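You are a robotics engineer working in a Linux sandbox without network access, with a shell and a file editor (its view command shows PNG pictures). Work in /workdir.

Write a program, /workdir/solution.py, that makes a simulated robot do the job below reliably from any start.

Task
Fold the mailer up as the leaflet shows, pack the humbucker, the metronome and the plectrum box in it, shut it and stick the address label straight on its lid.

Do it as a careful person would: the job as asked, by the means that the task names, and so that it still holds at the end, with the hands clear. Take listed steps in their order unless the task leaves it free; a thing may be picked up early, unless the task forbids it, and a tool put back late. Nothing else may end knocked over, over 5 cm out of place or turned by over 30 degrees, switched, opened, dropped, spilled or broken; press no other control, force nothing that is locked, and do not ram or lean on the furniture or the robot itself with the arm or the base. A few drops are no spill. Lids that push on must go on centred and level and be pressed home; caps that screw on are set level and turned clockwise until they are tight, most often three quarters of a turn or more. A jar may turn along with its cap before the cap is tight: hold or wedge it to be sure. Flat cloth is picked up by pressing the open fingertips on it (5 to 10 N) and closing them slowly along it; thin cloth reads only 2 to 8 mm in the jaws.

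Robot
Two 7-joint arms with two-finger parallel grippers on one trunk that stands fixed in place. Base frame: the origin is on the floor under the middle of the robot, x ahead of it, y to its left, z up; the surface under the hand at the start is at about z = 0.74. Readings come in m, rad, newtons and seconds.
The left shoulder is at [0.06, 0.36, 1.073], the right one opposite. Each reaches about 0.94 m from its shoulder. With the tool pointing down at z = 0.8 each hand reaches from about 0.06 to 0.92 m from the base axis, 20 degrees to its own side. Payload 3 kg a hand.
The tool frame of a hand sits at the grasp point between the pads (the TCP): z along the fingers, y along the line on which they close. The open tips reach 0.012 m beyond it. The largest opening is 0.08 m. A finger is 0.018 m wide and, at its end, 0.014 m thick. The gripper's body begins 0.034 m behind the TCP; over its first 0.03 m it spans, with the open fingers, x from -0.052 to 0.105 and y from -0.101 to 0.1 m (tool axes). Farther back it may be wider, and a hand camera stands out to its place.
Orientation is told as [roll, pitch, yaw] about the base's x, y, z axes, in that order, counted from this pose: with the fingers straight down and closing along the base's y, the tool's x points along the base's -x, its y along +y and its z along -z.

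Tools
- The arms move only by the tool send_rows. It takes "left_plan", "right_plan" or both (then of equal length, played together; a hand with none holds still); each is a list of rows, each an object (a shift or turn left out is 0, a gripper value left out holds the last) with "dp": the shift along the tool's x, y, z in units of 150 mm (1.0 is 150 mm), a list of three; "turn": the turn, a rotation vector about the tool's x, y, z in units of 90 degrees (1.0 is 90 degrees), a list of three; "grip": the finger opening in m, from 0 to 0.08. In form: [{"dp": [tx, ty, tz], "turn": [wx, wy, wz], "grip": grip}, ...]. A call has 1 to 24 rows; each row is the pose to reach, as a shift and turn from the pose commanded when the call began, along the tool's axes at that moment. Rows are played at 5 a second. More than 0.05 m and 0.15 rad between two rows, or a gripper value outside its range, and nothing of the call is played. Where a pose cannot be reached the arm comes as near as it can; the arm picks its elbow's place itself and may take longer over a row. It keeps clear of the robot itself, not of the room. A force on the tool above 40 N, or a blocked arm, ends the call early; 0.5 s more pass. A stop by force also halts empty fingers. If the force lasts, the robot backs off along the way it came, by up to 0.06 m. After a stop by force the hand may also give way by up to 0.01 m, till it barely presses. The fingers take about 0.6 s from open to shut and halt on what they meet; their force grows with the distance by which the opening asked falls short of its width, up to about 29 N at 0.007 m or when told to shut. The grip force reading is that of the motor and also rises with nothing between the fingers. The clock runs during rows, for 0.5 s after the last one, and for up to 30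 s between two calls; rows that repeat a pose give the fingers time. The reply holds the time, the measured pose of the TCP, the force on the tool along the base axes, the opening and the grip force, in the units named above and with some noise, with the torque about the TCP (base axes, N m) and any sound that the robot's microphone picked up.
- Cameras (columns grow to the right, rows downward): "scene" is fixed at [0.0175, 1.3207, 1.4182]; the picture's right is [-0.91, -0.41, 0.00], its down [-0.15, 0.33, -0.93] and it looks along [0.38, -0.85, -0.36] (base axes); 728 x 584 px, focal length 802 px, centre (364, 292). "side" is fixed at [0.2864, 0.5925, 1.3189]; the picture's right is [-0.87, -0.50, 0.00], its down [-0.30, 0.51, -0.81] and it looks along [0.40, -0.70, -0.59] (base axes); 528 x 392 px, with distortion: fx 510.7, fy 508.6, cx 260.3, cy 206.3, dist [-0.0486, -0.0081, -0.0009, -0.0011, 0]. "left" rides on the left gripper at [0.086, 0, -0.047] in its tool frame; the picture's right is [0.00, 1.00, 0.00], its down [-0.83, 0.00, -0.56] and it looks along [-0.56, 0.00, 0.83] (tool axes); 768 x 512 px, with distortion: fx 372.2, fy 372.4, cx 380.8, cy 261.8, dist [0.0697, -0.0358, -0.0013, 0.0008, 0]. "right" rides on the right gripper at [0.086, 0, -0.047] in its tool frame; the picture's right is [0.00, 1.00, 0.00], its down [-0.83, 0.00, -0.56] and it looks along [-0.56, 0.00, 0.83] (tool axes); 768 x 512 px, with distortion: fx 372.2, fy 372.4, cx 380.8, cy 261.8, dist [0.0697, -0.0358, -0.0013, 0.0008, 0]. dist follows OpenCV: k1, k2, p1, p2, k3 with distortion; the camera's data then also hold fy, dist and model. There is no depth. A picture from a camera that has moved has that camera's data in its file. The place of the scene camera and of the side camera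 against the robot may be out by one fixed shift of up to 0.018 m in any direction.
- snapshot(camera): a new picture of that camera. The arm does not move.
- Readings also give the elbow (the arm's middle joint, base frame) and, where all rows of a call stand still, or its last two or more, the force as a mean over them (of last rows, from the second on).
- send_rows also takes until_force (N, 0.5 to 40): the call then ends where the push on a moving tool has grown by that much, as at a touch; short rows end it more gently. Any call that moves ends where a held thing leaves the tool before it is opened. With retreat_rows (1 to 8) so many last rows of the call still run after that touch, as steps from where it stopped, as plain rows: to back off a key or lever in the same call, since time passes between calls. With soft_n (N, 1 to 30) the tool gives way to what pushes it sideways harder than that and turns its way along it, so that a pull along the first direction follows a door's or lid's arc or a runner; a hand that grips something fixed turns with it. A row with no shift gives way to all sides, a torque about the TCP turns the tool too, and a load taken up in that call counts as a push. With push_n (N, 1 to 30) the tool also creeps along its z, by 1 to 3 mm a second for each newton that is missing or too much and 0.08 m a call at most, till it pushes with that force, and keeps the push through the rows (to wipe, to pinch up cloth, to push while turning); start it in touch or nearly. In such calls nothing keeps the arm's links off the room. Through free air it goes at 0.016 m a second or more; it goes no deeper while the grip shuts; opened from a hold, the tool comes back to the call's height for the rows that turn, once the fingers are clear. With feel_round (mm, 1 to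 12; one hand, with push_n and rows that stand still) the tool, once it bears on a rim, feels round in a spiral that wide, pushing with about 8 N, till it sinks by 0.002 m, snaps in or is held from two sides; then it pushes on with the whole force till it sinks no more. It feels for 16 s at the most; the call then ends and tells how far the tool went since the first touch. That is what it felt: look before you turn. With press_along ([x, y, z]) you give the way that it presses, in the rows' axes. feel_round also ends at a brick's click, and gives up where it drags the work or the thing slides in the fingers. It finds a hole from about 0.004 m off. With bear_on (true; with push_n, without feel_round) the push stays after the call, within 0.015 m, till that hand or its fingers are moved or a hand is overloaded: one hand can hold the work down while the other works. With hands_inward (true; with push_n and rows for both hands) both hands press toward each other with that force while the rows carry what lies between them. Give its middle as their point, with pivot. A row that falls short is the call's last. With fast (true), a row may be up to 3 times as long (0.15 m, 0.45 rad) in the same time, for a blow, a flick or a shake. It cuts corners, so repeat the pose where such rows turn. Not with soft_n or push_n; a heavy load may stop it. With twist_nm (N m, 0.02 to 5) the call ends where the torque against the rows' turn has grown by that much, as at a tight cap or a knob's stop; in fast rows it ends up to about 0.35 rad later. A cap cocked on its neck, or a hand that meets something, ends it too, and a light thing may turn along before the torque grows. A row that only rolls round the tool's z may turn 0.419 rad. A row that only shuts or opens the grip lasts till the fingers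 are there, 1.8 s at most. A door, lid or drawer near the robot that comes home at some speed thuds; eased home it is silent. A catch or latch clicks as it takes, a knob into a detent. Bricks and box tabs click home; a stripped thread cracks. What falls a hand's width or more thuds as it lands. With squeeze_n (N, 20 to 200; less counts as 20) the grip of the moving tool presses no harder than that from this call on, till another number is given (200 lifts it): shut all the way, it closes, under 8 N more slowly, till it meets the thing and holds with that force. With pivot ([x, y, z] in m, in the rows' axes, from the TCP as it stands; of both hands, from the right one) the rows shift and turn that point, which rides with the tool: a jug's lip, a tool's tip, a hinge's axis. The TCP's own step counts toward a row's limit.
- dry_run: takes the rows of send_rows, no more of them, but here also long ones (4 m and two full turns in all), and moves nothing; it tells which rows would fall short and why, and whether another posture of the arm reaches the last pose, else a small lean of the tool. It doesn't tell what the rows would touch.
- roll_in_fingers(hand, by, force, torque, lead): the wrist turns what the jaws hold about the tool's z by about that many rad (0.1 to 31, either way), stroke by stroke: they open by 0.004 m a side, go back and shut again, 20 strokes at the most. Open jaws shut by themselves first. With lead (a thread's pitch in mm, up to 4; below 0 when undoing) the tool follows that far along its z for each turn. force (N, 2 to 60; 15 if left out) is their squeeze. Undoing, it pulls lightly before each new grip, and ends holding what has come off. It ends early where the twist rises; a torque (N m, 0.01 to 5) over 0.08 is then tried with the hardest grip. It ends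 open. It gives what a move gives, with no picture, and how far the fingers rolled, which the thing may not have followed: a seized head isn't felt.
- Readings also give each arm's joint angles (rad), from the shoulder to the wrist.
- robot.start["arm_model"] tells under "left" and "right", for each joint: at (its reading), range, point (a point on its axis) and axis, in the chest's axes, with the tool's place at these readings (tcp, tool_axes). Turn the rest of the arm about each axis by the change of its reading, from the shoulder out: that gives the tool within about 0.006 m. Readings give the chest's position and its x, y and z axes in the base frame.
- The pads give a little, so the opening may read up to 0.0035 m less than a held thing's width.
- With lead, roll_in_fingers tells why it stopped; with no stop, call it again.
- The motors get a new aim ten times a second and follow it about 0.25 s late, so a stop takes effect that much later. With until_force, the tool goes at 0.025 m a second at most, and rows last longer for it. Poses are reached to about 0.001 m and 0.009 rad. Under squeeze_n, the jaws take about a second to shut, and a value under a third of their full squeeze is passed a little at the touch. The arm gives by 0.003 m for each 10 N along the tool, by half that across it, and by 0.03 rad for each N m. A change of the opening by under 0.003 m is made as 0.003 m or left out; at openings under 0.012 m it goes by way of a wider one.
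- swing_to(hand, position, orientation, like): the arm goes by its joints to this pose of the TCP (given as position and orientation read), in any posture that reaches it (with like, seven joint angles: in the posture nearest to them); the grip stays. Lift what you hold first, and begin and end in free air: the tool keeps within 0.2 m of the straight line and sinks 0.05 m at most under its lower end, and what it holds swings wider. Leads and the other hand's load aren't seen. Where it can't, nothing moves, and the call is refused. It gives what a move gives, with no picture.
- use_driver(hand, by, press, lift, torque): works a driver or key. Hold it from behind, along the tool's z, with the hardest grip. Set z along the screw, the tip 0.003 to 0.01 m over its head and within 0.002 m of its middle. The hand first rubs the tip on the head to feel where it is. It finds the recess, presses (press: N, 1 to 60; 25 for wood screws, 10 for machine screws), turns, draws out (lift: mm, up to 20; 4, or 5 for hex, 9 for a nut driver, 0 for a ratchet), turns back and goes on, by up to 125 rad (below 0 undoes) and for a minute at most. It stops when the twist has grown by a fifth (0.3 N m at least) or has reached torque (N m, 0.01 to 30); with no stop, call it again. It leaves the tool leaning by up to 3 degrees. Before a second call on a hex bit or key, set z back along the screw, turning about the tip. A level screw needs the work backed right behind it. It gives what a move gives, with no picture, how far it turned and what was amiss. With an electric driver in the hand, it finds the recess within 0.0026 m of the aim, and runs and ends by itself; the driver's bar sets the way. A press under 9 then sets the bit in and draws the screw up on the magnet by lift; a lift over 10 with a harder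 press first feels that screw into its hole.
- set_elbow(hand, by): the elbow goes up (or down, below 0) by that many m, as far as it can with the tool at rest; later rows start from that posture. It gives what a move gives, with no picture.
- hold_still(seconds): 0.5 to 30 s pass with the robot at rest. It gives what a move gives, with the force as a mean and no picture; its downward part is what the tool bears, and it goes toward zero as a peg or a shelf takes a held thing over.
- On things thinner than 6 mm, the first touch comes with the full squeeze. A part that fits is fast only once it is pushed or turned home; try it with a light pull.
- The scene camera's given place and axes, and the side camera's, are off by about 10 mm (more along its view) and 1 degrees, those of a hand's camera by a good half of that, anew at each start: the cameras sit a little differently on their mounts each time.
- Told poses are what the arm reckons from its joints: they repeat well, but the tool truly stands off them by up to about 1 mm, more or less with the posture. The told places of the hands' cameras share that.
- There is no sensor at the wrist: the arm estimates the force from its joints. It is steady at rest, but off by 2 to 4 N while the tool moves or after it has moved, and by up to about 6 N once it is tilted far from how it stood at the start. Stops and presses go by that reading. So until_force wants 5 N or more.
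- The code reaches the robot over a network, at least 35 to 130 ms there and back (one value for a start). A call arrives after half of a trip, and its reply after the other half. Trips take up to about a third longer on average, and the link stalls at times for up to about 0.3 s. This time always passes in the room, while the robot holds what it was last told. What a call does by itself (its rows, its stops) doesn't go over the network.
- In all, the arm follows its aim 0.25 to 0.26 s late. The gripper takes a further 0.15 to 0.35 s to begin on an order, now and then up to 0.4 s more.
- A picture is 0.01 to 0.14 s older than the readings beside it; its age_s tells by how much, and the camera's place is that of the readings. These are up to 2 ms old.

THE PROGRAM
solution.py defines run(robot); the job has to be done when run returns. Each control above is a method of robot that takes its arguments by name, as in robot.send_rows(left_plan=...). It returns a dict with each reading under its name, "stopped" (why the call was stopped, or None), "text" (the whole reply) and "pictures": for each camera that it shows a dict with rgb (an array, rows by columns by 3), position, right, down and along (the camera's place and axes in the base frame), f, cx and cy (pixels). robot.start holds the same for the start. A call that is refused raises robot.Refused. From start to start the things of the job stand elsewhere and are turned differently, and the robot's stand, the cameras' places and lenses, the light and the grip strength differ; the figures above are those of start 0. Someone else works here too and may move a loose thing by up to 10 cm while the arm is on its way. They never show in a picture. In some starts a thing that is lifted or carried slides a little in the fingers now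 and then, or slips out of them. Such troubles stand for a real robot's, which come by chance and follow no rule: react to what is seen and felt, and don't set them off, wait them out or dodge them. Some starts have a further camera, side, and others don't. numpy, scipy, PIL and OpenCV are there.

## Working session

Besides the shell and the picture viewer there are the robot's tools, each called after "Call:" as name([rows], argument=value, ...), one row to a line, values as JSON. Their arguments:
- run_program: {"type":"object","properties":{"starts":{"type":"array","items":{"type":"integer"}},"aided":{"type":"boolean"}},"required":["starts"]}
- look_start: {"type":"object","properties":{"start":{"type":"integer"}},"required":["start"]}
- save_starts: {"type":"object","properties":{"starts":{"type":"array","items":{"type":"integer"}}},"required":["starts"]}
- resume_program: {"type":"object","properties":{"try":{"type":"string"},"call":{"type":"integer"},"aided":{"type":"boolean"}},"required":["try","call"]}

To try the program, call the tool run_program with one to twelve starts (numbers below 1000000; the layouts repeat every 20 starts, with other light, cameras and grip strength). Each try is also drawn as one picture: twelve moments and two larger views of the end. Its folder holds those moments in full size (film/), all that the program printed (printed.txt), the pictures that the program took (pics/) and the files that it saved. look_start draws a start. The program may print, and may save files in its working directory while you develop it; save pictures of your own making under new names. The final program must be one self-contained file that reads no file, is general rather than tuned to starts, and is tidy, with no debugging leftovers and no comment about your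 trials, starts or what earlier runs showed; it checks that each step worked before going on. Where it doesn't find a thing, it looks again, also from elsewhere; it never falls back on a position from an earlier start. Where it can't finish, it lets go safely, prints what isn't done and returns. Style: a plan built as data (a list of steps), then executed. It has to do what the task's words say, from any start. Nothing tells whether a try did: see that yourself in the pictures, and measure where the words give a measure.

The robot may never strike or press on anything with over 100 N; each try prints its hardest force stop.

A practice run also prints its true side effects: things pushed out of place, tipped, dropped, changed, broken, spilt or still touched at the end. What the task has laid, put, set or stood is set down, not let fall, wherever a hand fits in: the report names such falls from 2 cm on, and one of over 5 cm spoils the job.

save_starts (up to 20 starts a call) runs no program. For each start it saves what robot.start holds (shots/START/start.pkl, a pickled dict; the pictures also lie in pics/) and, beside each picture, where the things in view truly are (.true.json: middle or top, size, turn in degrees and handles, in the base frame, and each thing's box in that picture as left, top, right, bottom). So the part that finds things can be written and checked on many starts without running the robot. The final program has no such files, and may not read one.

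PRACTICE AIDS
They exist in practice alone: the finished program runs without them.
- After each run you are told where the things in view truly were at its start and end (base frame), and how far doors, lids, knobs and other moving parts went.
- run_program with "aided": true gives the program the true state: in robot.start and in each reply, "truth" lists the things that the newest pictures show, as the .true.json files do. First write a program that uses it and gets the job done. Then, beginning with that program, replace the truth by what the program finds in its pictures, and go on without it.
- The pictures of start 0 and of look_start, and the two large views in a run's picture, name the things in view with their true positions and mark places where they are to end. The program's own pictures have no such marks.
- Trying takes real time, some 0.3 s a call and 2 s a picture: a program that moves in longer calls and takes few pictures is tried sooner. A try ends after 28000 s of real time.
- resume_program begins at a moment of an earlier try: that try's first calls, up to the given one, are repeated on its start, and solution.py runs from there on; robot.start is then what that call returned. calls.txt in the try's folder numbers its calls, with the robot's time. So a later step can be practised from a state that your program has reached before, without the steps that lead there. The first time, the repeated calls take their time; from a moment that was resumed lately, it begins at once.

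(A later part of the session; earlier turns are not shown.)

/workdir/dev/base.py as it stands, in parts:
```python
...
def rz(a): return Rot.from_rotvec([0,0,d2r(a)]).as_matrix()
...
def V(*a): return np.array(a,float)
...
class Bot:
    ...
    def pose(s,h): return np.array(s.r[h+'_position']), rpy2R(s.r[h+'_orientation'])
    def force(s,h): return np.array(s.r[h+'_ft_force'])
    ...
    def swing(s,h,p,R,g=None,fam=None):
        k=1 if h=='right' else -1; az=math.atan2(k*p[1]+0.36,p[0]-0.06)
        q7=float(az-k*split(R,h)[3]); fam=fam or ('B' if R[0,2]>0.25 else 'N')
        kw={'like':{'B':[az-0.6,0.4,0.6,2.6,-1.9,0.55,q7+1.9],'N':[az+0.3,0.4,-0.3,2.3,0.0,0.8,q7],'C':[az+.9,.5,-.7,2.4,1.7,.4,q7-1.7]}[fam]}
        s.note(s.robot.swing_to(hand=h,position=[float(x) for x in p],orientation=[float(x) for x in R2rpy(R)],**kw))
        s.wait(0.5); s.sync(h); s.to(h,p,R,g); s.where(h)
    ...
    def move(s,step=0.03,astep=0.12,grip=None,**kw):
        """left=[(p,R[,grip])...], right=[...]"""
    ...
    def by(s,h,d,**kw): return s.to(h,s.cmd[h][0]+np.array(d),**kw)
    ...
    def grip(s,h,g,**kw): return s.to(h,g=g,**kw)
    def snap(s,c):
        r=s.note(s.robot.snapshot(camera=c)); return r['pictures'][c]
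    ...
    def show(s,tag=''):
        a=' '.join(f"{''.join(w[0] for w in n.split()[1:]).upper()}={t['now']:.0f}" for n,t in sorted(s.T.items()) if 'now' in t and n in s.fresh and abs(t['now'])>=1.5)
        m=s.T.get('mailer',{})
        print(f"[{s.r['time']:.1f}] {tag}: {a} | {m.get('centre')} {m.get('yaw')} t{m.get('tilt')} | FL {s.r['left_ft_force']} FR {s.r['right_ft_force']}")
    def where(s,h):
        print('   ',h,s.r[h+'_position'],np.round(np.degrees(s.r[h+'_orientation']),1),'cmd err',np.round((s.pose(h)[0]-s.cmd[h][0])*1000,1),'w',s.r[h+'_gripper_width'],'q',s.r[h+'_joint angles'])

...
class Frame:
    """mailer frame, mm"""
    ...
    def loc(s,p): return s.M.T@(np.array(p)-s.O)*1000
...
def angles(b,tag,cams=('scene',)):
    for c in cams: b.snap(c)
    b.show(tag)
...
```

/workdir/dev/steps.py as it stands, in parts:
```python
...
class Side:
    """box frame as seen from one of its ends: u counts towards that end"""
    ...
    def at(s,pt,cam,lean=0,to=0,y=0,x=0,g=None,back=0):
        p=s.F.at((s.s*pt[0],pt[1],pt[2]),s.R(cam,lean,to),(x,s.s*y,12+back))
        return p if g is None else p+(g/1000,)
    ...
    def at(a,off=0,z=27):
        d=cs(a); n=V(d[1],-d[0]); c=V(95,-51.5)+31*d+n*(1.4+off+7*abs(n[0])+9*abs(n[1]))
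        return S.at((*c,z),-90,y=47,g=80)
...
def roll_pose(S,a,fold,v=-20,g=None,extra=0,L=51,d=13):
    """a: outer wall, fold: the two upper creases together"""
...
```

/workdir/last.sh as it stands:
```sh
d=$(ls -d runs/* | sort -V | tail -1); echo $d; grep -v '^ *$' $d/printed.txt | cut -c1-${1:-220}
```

View /workdir/runs/033_start1/film.png

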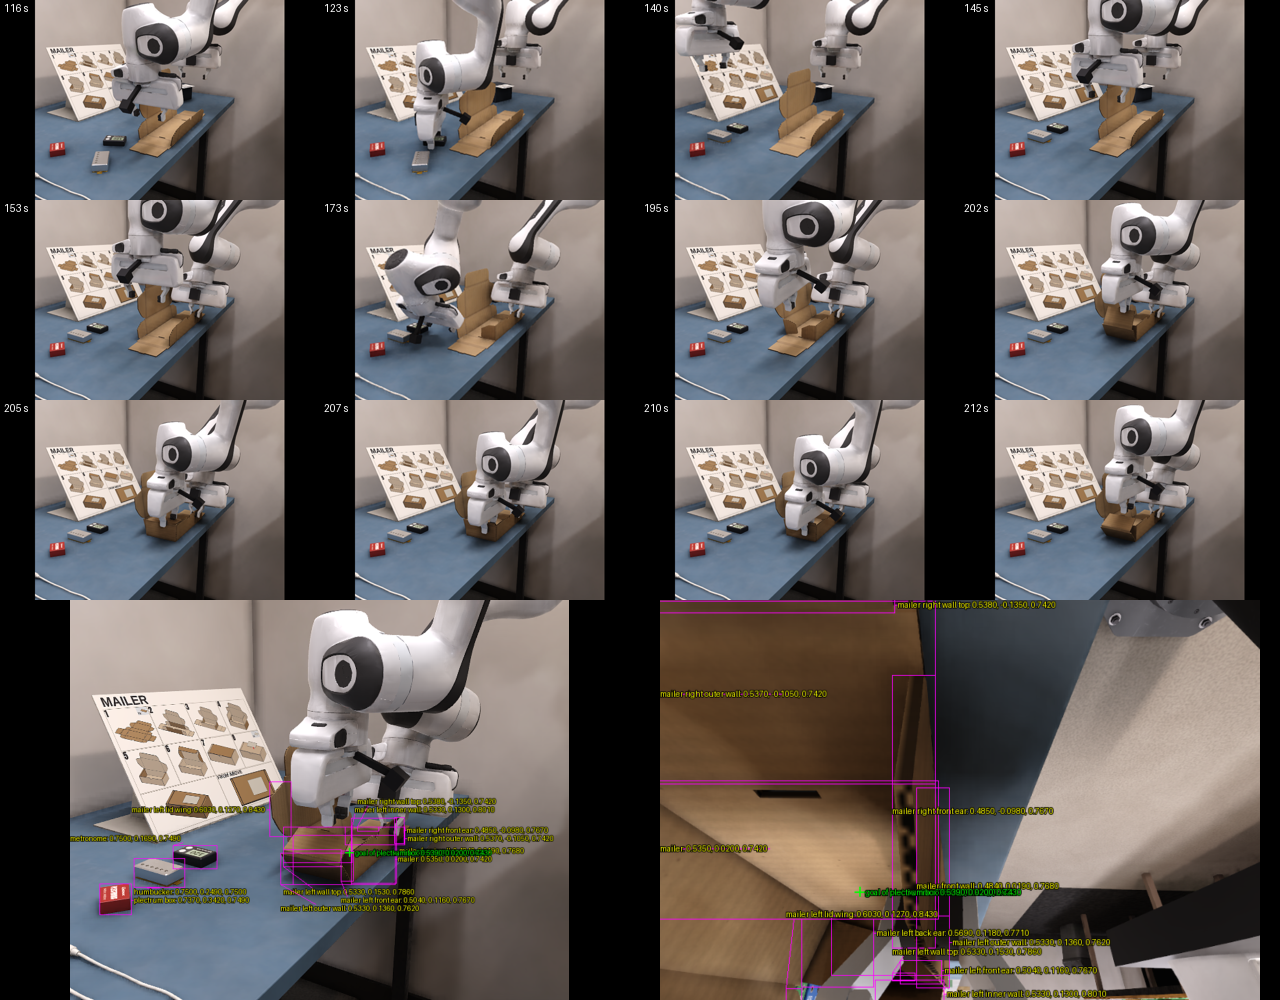

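```bash
cd /workdir; ls runs/033_start1/pics | grep png; tail -36 runs/033_start1/calls.txt | tr '\n' ';'; python - <<'E'
import cv2,glob,numpy as np
fs=sorted(glob.glob('runs/033_start1/pics/*scene.png'))[-9:]
ims=[cv2.resize(cv2.imread(f)[300:470,270:490],None,fx=2.3,fy=2.3,interpolation=cv2.INTER_CUBIC) for f in fs]
cv2.imwrite('v/a.png',np.vstack([np.hstack(ims[i:i+3]) for i in(0,3,6)]))
E
```

```text
072_scene.png
090_scene.png
098_scene.png
099_left.png
105_left.png
120_left.png
121_scene.png
124_scene.png
127_scene.png
129_scene.png
131_scene.png
133_scene.png
135_scene.png
137_scene.png
140_right.png
141_left.png
142_scene.png
80 165.6 s snapshot;81 169.4 s swing_to;82 170.4 s hold_still;83 171.2 s send_rows;84 172.9 s send_rows;85 174.8 s send_rows;86 177.9 s send_rows;87 179.2 s send_rows;88 185.7 s hold_still;89 188.5 s send_rows;90 191.9 s swing_to;91 193.0 s hold_still;92 195.0 s send_rows;93 195.0 s snapshot;94 195.1 s snapshot;95 196.4 s send_rows;96 197.5 s send_rows;97 197.5 s snapshot;98 199.9 s send_rows;99 201.6 s send_rows;100 201.7 s snapshot;101 203.4 s send_rows;102 203.4 s snapshot;103 205.1 s send_rows;104 205.1 s snapshot;105 206.5 s send_rows;106 206.5 s snapshot;107 207.9 s send_rows;108 207.9 s snapshot;109 209.8 s send_rows;110 209.8 s snapshot;111 211.2 s send_rows;112 212.3 s send_rows;113 212.3 s snapshot;114 212.4 s snapshot;115 212.5 s snapshot;
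```

View /workdir/v/a.png

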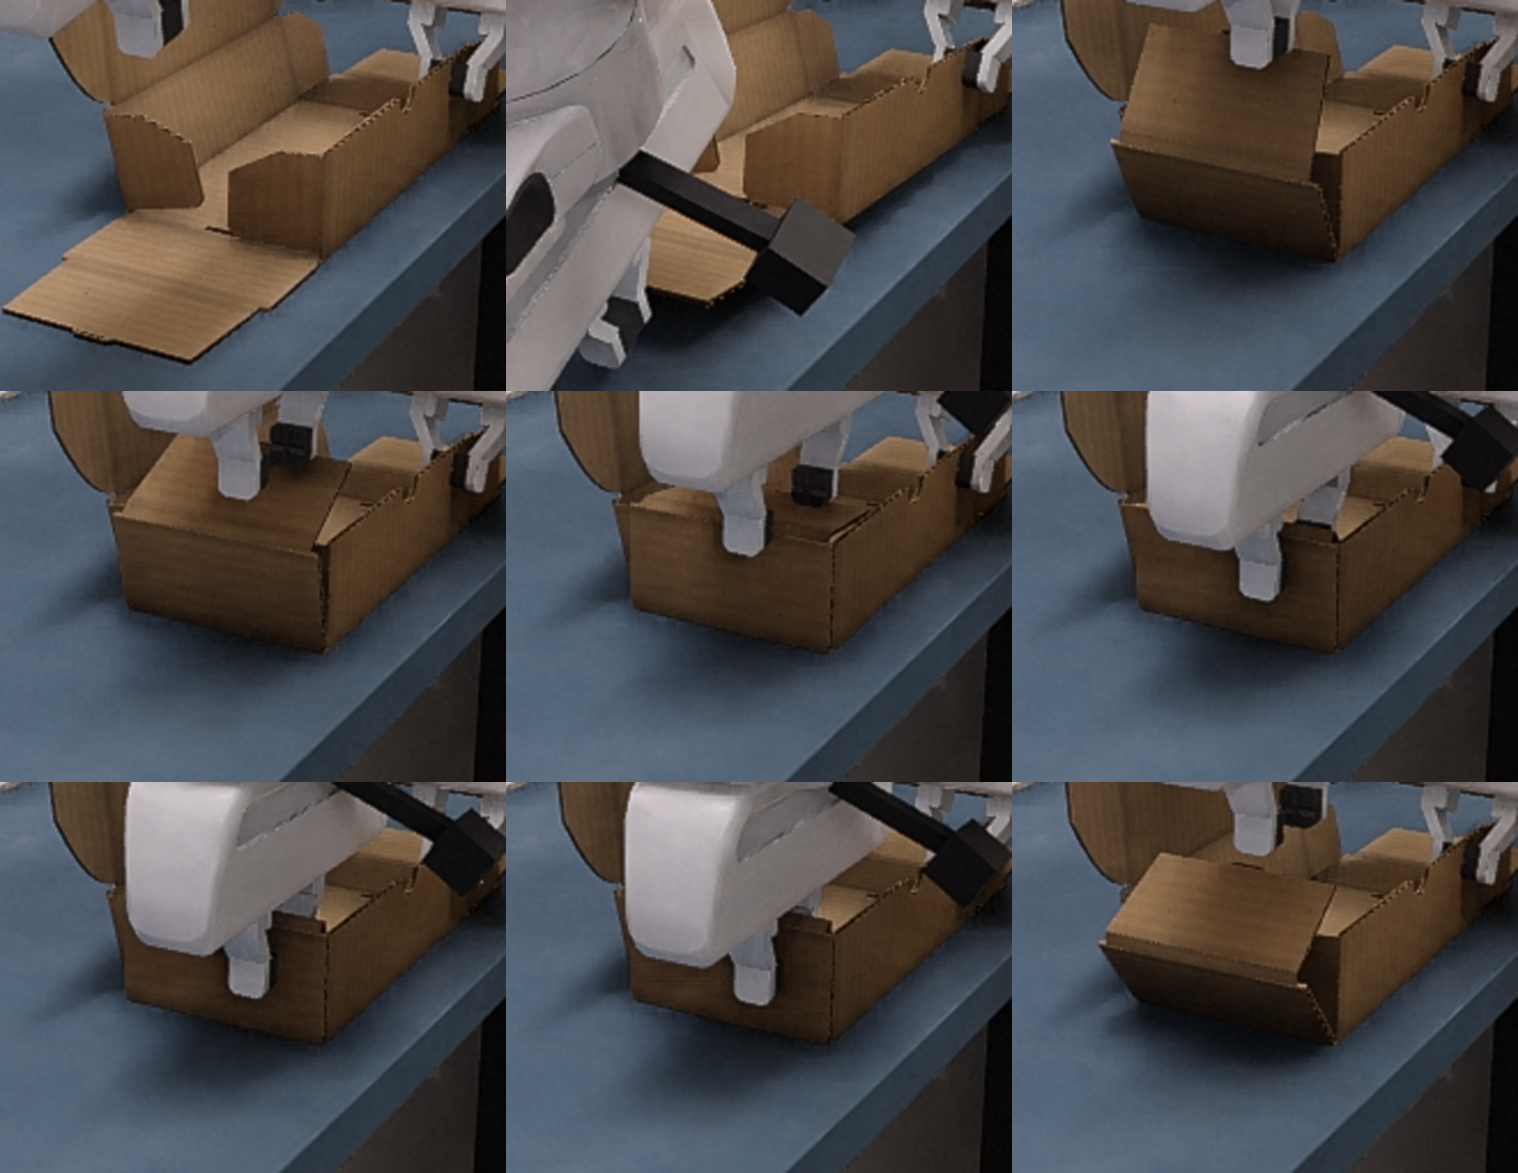

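```bash
cd /workdir; cat > dev/e20.py <<'E'
def run_(robot):
    b=Bot(robot); b.lenient=1
    F=Frame(V(0.535,0.019,0.74),rz(-89)); S=Side(F,-1)
    b.where('left'); print(F.loc(b.pose('left')[0]))
    p,R,_=roll_pose(S,90,180); print(F.loc(p))
    b.move(left=[(p,R,0.013)]); b.show('eased'); b.where('left')
    for d in(2,4,6,8,10):
        r=b.move(left=[(p-V(0,0,d/1000),R)]); b.show(f'down {d}'); print(F.loc(b.pose('left')[0]),r.get('sound'))
        if b.force('left')[2]>28: break
    b.grip('left',0); b.show('shut'); b.where('left')
    b.grip('left',0.03); b.show('open'); b.by('left',[0,0,0.09]); angles(b,'end',('left','scene'))
E
cat dev/base.py dev/steps.py dev/e20.py > solution.py
```

```text
(no output)
```

Call:
resume_program(try="033_start1", call=109, aided=true)

```text
start 1: the program ran to its end; ended at 221 s after 11 calls; force stops 0; side effects: po mailer front is still touched; picture: runs/034_start1/film.png
truly, at the start (base frame, m): mailer middle [0.521, -0.018, 0.741], turned -91.0 degrees; humbucker middle [0.586, 0.333, 0.75], turned 125.0 degrees; mailer inside top [0.525, -0.018, 0.743], turned -91.0 degrees; metronome middle [0.635, 0.217, 0.749], turned 26.0 degrees; plectrum box middle [0.737, 0.342, 0.749], turned 141.0 degrees; address label middle [0.647, -0.33, 0.816], turned -109.0 degrees; power lead middle [0.575, 0.472, 0.742]; power plug middle [0.687, 0.451, 0.745], turned 90.0 degrees; power plug middle [0.687, 0.493, 0.745], turned 90.0 degrees; patch lead middle [0.573, 0.558, 0.743]; patch plug middle [0.694, 0.537, 0.746], turned 90.0 degrees; mailer right back ear middle [0.594, -0.137, 0.741], turned to 0.0 degrees (shut 90.0, open 0.0); mailer right wall top middle [0.517, -0.172, 0.741], turned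 to 0.0 degrees (shut 90.0, open 0.0); mailer right inner wall middle [0.516, -0.201, 0.741], turned to 0.0 degrees (shut 90.0, open 0.0); mailer right lid wing middle [0.673, -0.128, 0.741], turned to 0.0 degrees (shut 90.0, open 0.0); patch plug middle [0.694, 0.579, 0.746], turned 90.0 degrees
truly, at the end (base frame, m): mailer middle [0.535, 0.021, 0.742], turned -89.0 degrees; humbucker middle [0.75, 0.249, 0.75], turned -180.0 degrees; mailer inside top [0.539, 0.021, 0.743], turned -89.0 degrees; metronome middle [0.75, 0.169, 0.749], turned 0.0 degrees; plectrum box middle [0.737, 0.342, 0.749], turned 141.0 degrees; address label middle [0.647, -0.33, 0.816], turned -109.0 degrees; mailer right front ear middle [0.485, -0.097, 0.767], turned to -1.0 degrees (shut 90.0, open 0.0); mailer left inner wall middle [0.533, 0.127, 0.798], turned to 72.3 degrees (shut 90.0, open 0.0); mailer front wall middle [0.483, 0.02, 0.768], turned to 89.6 degrees (shut 90.0, open 0.0); mailer left wall top middle [0.533, 0.152, 0.787], turned to 37.0 degrees (shut 90.0, open 0.0); mailer left front ear middle [0.504, 0.116, 0.767], turned to 87.4 degrees (shut 90.0, open 0.0); mailer left lid wing middle [0.598, 0.128, 0.844], turned to 0.0 degrees (shut 90.0, open 0.0); mailer left outer wall middle [0.533, 0.135, 0.763], turned to 51.9 degrees (shut 90.0, open 0.0); mailer right outer wall middle [0.537, -0.104, 0.742], turned to 0.8 degrees (shut 90.0, open 0.0); mailer left back ear middle [0.568, 0.119, 0.77], turned to 83.8 degrees (shut 90.0, open 0.0); mailer right wall top middle [0.538, -0.134, 0.742], turned to 1.2 degrees (shut 90.0, open 0.0)
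truly, parts that move: mailer right back ear turns from 90 (shut) to 0 (open) degrees: 0 at the start, -0.9 to 0 on the way, -0.8 at the end; mailer right wall top turns from 90 (shut) to 0 (open) degrees: 0 at the start, 0 to 1.7 on the way, 1.2 at the end; mailer right inner wall turns from 90 (shut) to 0 (open) degrees: 0 at the start, -0.1 to 0.1 on the way, 0.1 at the end; mailer right lid wing turns from 90 (shut) to 0 (open) degrees: 0 at the start, 0 to 0 on the way, 0 at the end; mailer left lid wing turns from 90 (shut) to 0 (open) degrees: 0 at the start, 0 to 0 on the way, 0 at the end; mailer left inner wall turns from 90 (shut) to 0 (open) degrees: 0.6 at the start, 0.6 to 123.2 on the way, 72.3 at the end; mailer left wall top turns from 90 (shut) to 0 (open) degrees: -0.6 at the start, -0.6 to 72.2 on the way, 37 at the end; mailer left back ear turns from 90 (shut) to 0 (open) degrees: -0.9 at the start, -0.9 to 143.9 on the way, 83.8 at the end
```

```bash
cd /workdir; ./last.sh 260
```

```text
runs/034_start1
    left [0.5136, 0.1133, 0.773] [-0.2 -0.3  1.1] cmd err [0. 0. 0.] w 0.0109 q [0.473, 0.489, 0.021, 2.313, -0.024, 0.337, 0.534]
[-94.6591 -19.751   33.    ]
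[-94.85 -20.    28.2 ]
[211.1] eased: FW=90 LBE=90 LFE=90 LIW=122 LOW=90 LWT=49 | [0.535, 0.02, 0.741] -89.0 t0 | FL [0.3, -0.9, 12.8] FR [-0.7, -0.7, 11.9]
    left [0.5135, 0.1128, 0.768] [ 0.  -0.4  1.3] cmd err [ 0.2 -0.7 -0.2] w 0.0145 q [0.483, 0.503, 0.012, 2.307, -0.03, 0.328, 0.545]
[211.8] down 2: FW=90 LBE=90 LFE=90 LIW=122 LOW=90 LWT=48 | [0.535, 0.02, 0.741] -89.0 t0 | FL [1.9, -1.8, 11.7] FR [0.4, -0.1, 10.3]
[-93.8627 -19.9649  25.9   ] None
[213.0] down 4: FW=90 LBE=90 LFE=90 LIW=122 LOW=90 LWT=47 | [0.535, 0.02, 0.741] -89.0 t0 | FL [-0.9, -3.5, 16.6] FR [0.2, -0.5, 11.1]
[-93.2558 -19.5754  25.7   ] None
[213.8] down 6: FW=90 LBE=90 LFE=90 LIW=122 LOW=90 LWT=47 | [0.535, 0.02, 0.741] -89.0 t0 | FL [-0.3, -2.3, 21.3] FR [0.2, 0.2, 10.9]
[-93.3558 -19.5737  25.6   ] None
[214.5] down 8: FW=89 LBE=90 LFE=90 LIW=122 LOW=90 LWT=48 | [0.535, 0.02, 0.741] -89.0 t0 | FL [-1.4, -1.3, 25.5] FR [0.1, -0.3, 11.4]
[-93.4541 -19.472   25.5   ] None
[215.2] down 10: FW=89 LBE=90 LFE=90 LIW=121 LOW=90 LWT=49 | [0.535, 0.02, 0.741] -89.0 t0 | FL [-2.3, -0.6, 28.0] FR [0.4, -0.4, 11.0]
[-93.5541 -19.4702  25.4   ] None
[216.7] shut: FW=89 LBE=90 LFE=90 LIW=123 LOW=90 LWT=53 | [0.535, 0.02, 0.741] -89.0 t0 | FL [-4.1, 5.1, 30.3] FR [0.7, 0.0, 10.3]
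    left [0.5139, 0.1145, 0.7653] [ 0.8 -0.5  1. ] cmd err [0.6 1.  7.1] w 0.0107 q [0.497, 0.51, -0.003, 2.302, -0.044, 0.33, 0.553]
[219.1] open: FW=90 LBE=89 LFE=90 LIW=113 LOW=90 LWT=52 | [0.535, 0.02, 0.741] -89.0 t0 | FL [1.5, 0.2, 1.4] FR [-0.7, -0.6, 11.9]
[220.4] end: FW=90 LBE=84 LFE=87 LIW=72 LOW=52 LWT=37 | [0.535, 0.021, 0.742] -89.0 t0 | FL [0.0, 0.9, 0.2] FR [-0.4, -0.6, 12.2]
```

```bash
cd /workdir; cat > dev/e21.py <<'E'
def run_(robot):
    b=Bot(robot); b.lenient=1
    F=Frame(V(0.535,0.020,0.74),rz(-89)); S=Side(F,-1); S.hand='left'
    def dump():
        for n,t in b.T.items():
            if n in b.fresh and ('left' in n or 'wall' in n) and 'right' not in n: print('   ',n,t.get('now'),F.loc(t['centre']).round(0),F.loc(t['pivot']).round(0),t['axis'])
    for c in('right','left','scene'): b.snap(c); dump()
    b.grip('right',0.03); b.show('let go'); b.by('right',[0,-0.03,0.12])
    b.swing('right',*S.at((-90,0,70),180,-0,180,g=80)); b.snap('right'); dump(); b.show('look')
E
cat dev/base.py dev/steps.py dev/e21.py > solution.py
```

```text
(no output)
```

Call:
resume_program(try="033_start1", call=109, aided=true)

```text
start 1: the program ran to its end; ended at 217 s after 9 calls; force stops 2, the hardest at 54 N; side effects: po mailer left side is still touched; po mailer left inner is still touched; po mailer lid is still touched; picture: runs/035_start1/film.png
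truly, at the start (base frame, m): mailer middle [0.521, -0.018, 0.741], turned -91.0 degrees; humbucker middle [0.586, 0.333, 0.75], turned 125.0 degrees; mailer inside top [0.525, -0.018, 0.743], turned -91.0 degrees; metronome middle [0.635, 0.217, 0.749], turned 26.0 degrees; plectrum box middle [0.737, 0.342, 0.749], turned 141.0 degrees; address label middle [0.647, -0.33, 0.816], turned -109.0 degrees; power lead middle [0.575, 0.472, 0.742]; power plug middle [0.687, 0.451, 0.745], turned 90.0 degrees; power plug middle [0.687, 0.493, 0.745], turned 90.0 degrees; patch lead middle [0.573, 0.558, 0.743]; patch plug middle [0.694, 0.537, 0.746], turned 90.0 degrees; mailer right back ear middle [0.594, -0.137, 0.741], turned to 0.0 degrees (shut 90.0, open 0.0); mailer right wall top middle [0.517, -0.172, 0.741], turned to 0.0 degrees (shut 90.0, open 0.0); mailer right inner wall middle [0.516, -0.201, 0.741], turned to 0.0 degrees (shut 90.0, open 0.0); mailer right lid wing middle [0.673, -0.128, 0.741], turned to 0.0 degrees (shut 90.0, open 0.0); patch plug middle [0.694, 0.579, 0.746], turned 90.0 degrees
truly, at the end (base frame, m): mailer middle [0.536, 0.024, 0.741], turned -88.0 degrees; humbucker middle [0.75, 0.249, 0.75], turned -180.0 degrees; mailer inside top [0.54, 0.024, 0.743], turned -88.0 degrees; metronome middle [0.75, 0.169, 0.749], turned 0.0 degrees; plectrum box middle [0.737, 0.342, 0.749], turned 141.0 degrees; address label middle [0.647, -0.33, 0.816], turned -109.0 degrees; mailer left front ear middle [0.504, 0.118, 0.767], turned to 90.0 degrees (shut 90.0, open 0.0); mailer left inner wall middle [0.534, 0.112, 0.773], turned to 119.1 degrees (shut 90.0, open 0.0); mailer left outer wall middle [0.533, 0.122, 0.768], turned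 to 90.4 degrees (shut 90.0, open 0.0); mailer left wall top middle [0.533, 0.119, 0.797], turned to 51.6 degrees (shut 90.0, open 0.0); mailer left back ear middle [0.568, 0.12, 0.77], turned to 89.9 degrees (shut 90.0, open 0.0); mailer right lid wing middle [0.612, -0.08, 0.843], turned to 0.0 degrees (shut 90.0, open 0.0); mailer right back ear middle [0.596, -0.092, 0.766], turned to -0.8 degrees (shut 90.0, open 0.0); mailer front wall middle [0.484, 0.022, 0.768], turned to 89.3 degrees (shut 90.0, open 0.0); mailer right front ear middle [0.487, -0.095, 0.767], turned to -1.0 degrees (shut 90.0, open 0.0); mailer right outer wall middle [0.54, -0.101, 0.742], turned to 0.6 degrees (shut 90.0, open 0.0)
truly, parts that move: mailer right back ear turns from 90 (shut) to 0 (open) degrees: 0 at the start, -0.8 to 0 on the way, -0.8 at the end; mailer right wall top turns from 90 (shut) to 0 (open) degrees: 0 at the start, 0 to 1.3 on the way, 1.2 at the end; mailer right inner wall turns from 90 (shut) to 0 (open) degrees: 0 at the start, 0 to 0 on the way, 0 at the end; mailer right lid wing turns from 90 (shut) to 0 (open) degrees: 0 at the start, 0 to 0 on the way, 0 at the end; mailer left front ear turns from 90 (shut) to 0 (open) degrees: 89.9 at the start, 89.9 to 90 on the way, 90 at the end; mailer left inner wall turns from 90 (shut) to 0 (open) degrees: 121.6 at the start, 119.1 to 122.3 on the way, 119.1 at the end; mailer left outer wall turns from 90 (shut) to 0 (open) degrees: 90.4 at the start, 90.4 to 90.5 on the way, 90.4 at the end; mailer left wall top turns from 90 (shut) to 0 (open) degrees: 53.6 at the start, 51.6 to 56.7 on the way, 51.6 at the end
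```

```bash
cd /workdir; ./last.sh 260; ls runs/035_start1/pics
```

```text
runs/035_start1
    mailer left front ear 89.9 [-95. -28.  27.] [-94. -51.  29.] [0.01, 0.0, -1.0]
    mailer left inner wall 121.7 [-90.   1.  33.] [-92.   1.  58.] [1.0, 0.02, 0.0]
    mailer left outer wall 90.4 [-97.   1.  28.] [-97.   1.   1.] [1.0, 0.02, 0.0]
    mailer left wall top 53.6 [-94.   1.  57.] [-97.   1.  54.] [1.0, 0.02, 0.0]
    mailer left back ear 89.9 [-94.  37.  31.] [-94.  59.  28.] [0.24, 0.0, 0.97]
    mailer front wall 89.6 [  1. -51.  28.] [  1. -51.   1.] [-0.02, 1.0, 0.0]
    mailer left lid wing 0.0 [-105.   71.  103.] [-86.  71. 101.] [0.12, 0.0, 0.99]
    mailer left front ear 89.9 [-95. -28.  27.] [-94. -51.  29.] [0.01, 0.0, -1.0]
    mailer left inner wall 121.7 [-90.   1.  33.] [-92.   1.  58.] [1.0, 0.02, 0.0]
    mailer left outer wall 90.4 [-97.   1.  28.] [-97.   1.   1.] [1.0, 0.02, 0.0]
    mailer left wall top 53.4 [-94.   1.  57.] [-97.   1.  54.] [1.0, 0.02, 0.0]
    mailer left back ear 89.9 [-94.  37.  31.] [-94.  59.  28.] [0.24, 0.0, 0.97]
    mailer front wall 89.6 [  1. -51.  28.] [  1. -51.   1.] [-0.02, 1.0, 0.0]
    mailer left lid wing 0.0 [-105.   71.  103.] [-86.  71. 101.] [0.12, 0.0, 0.99]
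    mailer left front ear 89.9 [-95. -28.  27.] [-94. -51.  29.] [0.01, 0.0, -1.0]
    mailer left inner wall 121.8 [-90.   1.  33.] [-92.   1.  59.] [1.0, 0.02, 0.0]
    mailer left outer wall 90.4 [-97.   1.  28.] [-97.   1.   1.] [1.0, 0.02, 0.0]
    mailer left wall top 53.3 [-94.   1.  57.] [-97.   1.  54.] [1.0, 0.02, 0.0]
    mailer left back ear 89.9 [-94.  37.  31.] [-94.  59.  28.] [0.24, 0.0, 0.97]
    mailer front wall 89.6 [  1. -51.  28.] [  1. -51.   1.] [-0.02, 1.0, 0.0]
    mailer left lid wing 0.0 [-105.   71.  103.] [-86.  71. 101.] [0.12, 0.0, 0.99]
[211.9] let go: FW=90 LBE=90 LFE=90 LIW=122 LOW=90 LWT=53 | [0.535, 0.019, 0.741] -89.0 t0 | FL [-1.8, -0.9, 14.0] FR [-0.8, 0.6, -0.6]
   >> ['stopped in row 1 (right hand): the force on the tool passed its limit at 54 N (the readings are from after the stop); the commanded pose is now the measured one']
    left [0.5135, 0.1164, 0.7722] [ 0.2 -0.1  1.6] cmd err [-0.1  3.1 -0.8] w 0.009 q [0.478, 0.487, 0.012, 2.314, -0.028, 0.34, 0.543]
    right [0.5535, -0.0756, 0.8454] [-5.1 -2.9 87.8] cmd err [16.9 -5.6 23.4] w 0.0598 q [0.873, 0.415, -0.328, 2.22, 0.286, 0.438, -1.206]
[217.4] abort: FW=90 LBE=90 LFE=90 LIW=120 LOW=90 LWT=54 | [0.536, 0.023, 0.742] -88.0 t0 | FL [0.6, 2.9, 1.4] FR [0.5, -1.9, 0.7]
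141_right.json
141_right.png
142_left.json
142_left.png
143_scene.json
143_scene.png
149_scene.json
149_scene.png
```

```bash
cd /workdir; python - <<'E'
import cv2,numpy as np
d='runs/035_start1/pics/'
a=cv2.imread(d+'141_right.png'); b=cv2.imread(d+'142_left.png'); c=cv2.resize(cv2.imread(d+'143_scene.png')[330:458,290:482],None,fx=4,fy=4,interpolation=cv2.INTER_CUBIC)
g=lambda x:(255*(x/255.)**0.6).astype(np.uint8)
cv2.imwrite('v/a.png',np.vstack([np.hstack([g(a),g(b)]),np.hstack([g(c),cv2.resize(g(a)[384:,288:480],None,fx=4,fy=4,interpolation=cv2.INTER_CUBIC)])]))
E
```

```text
(no output)
```

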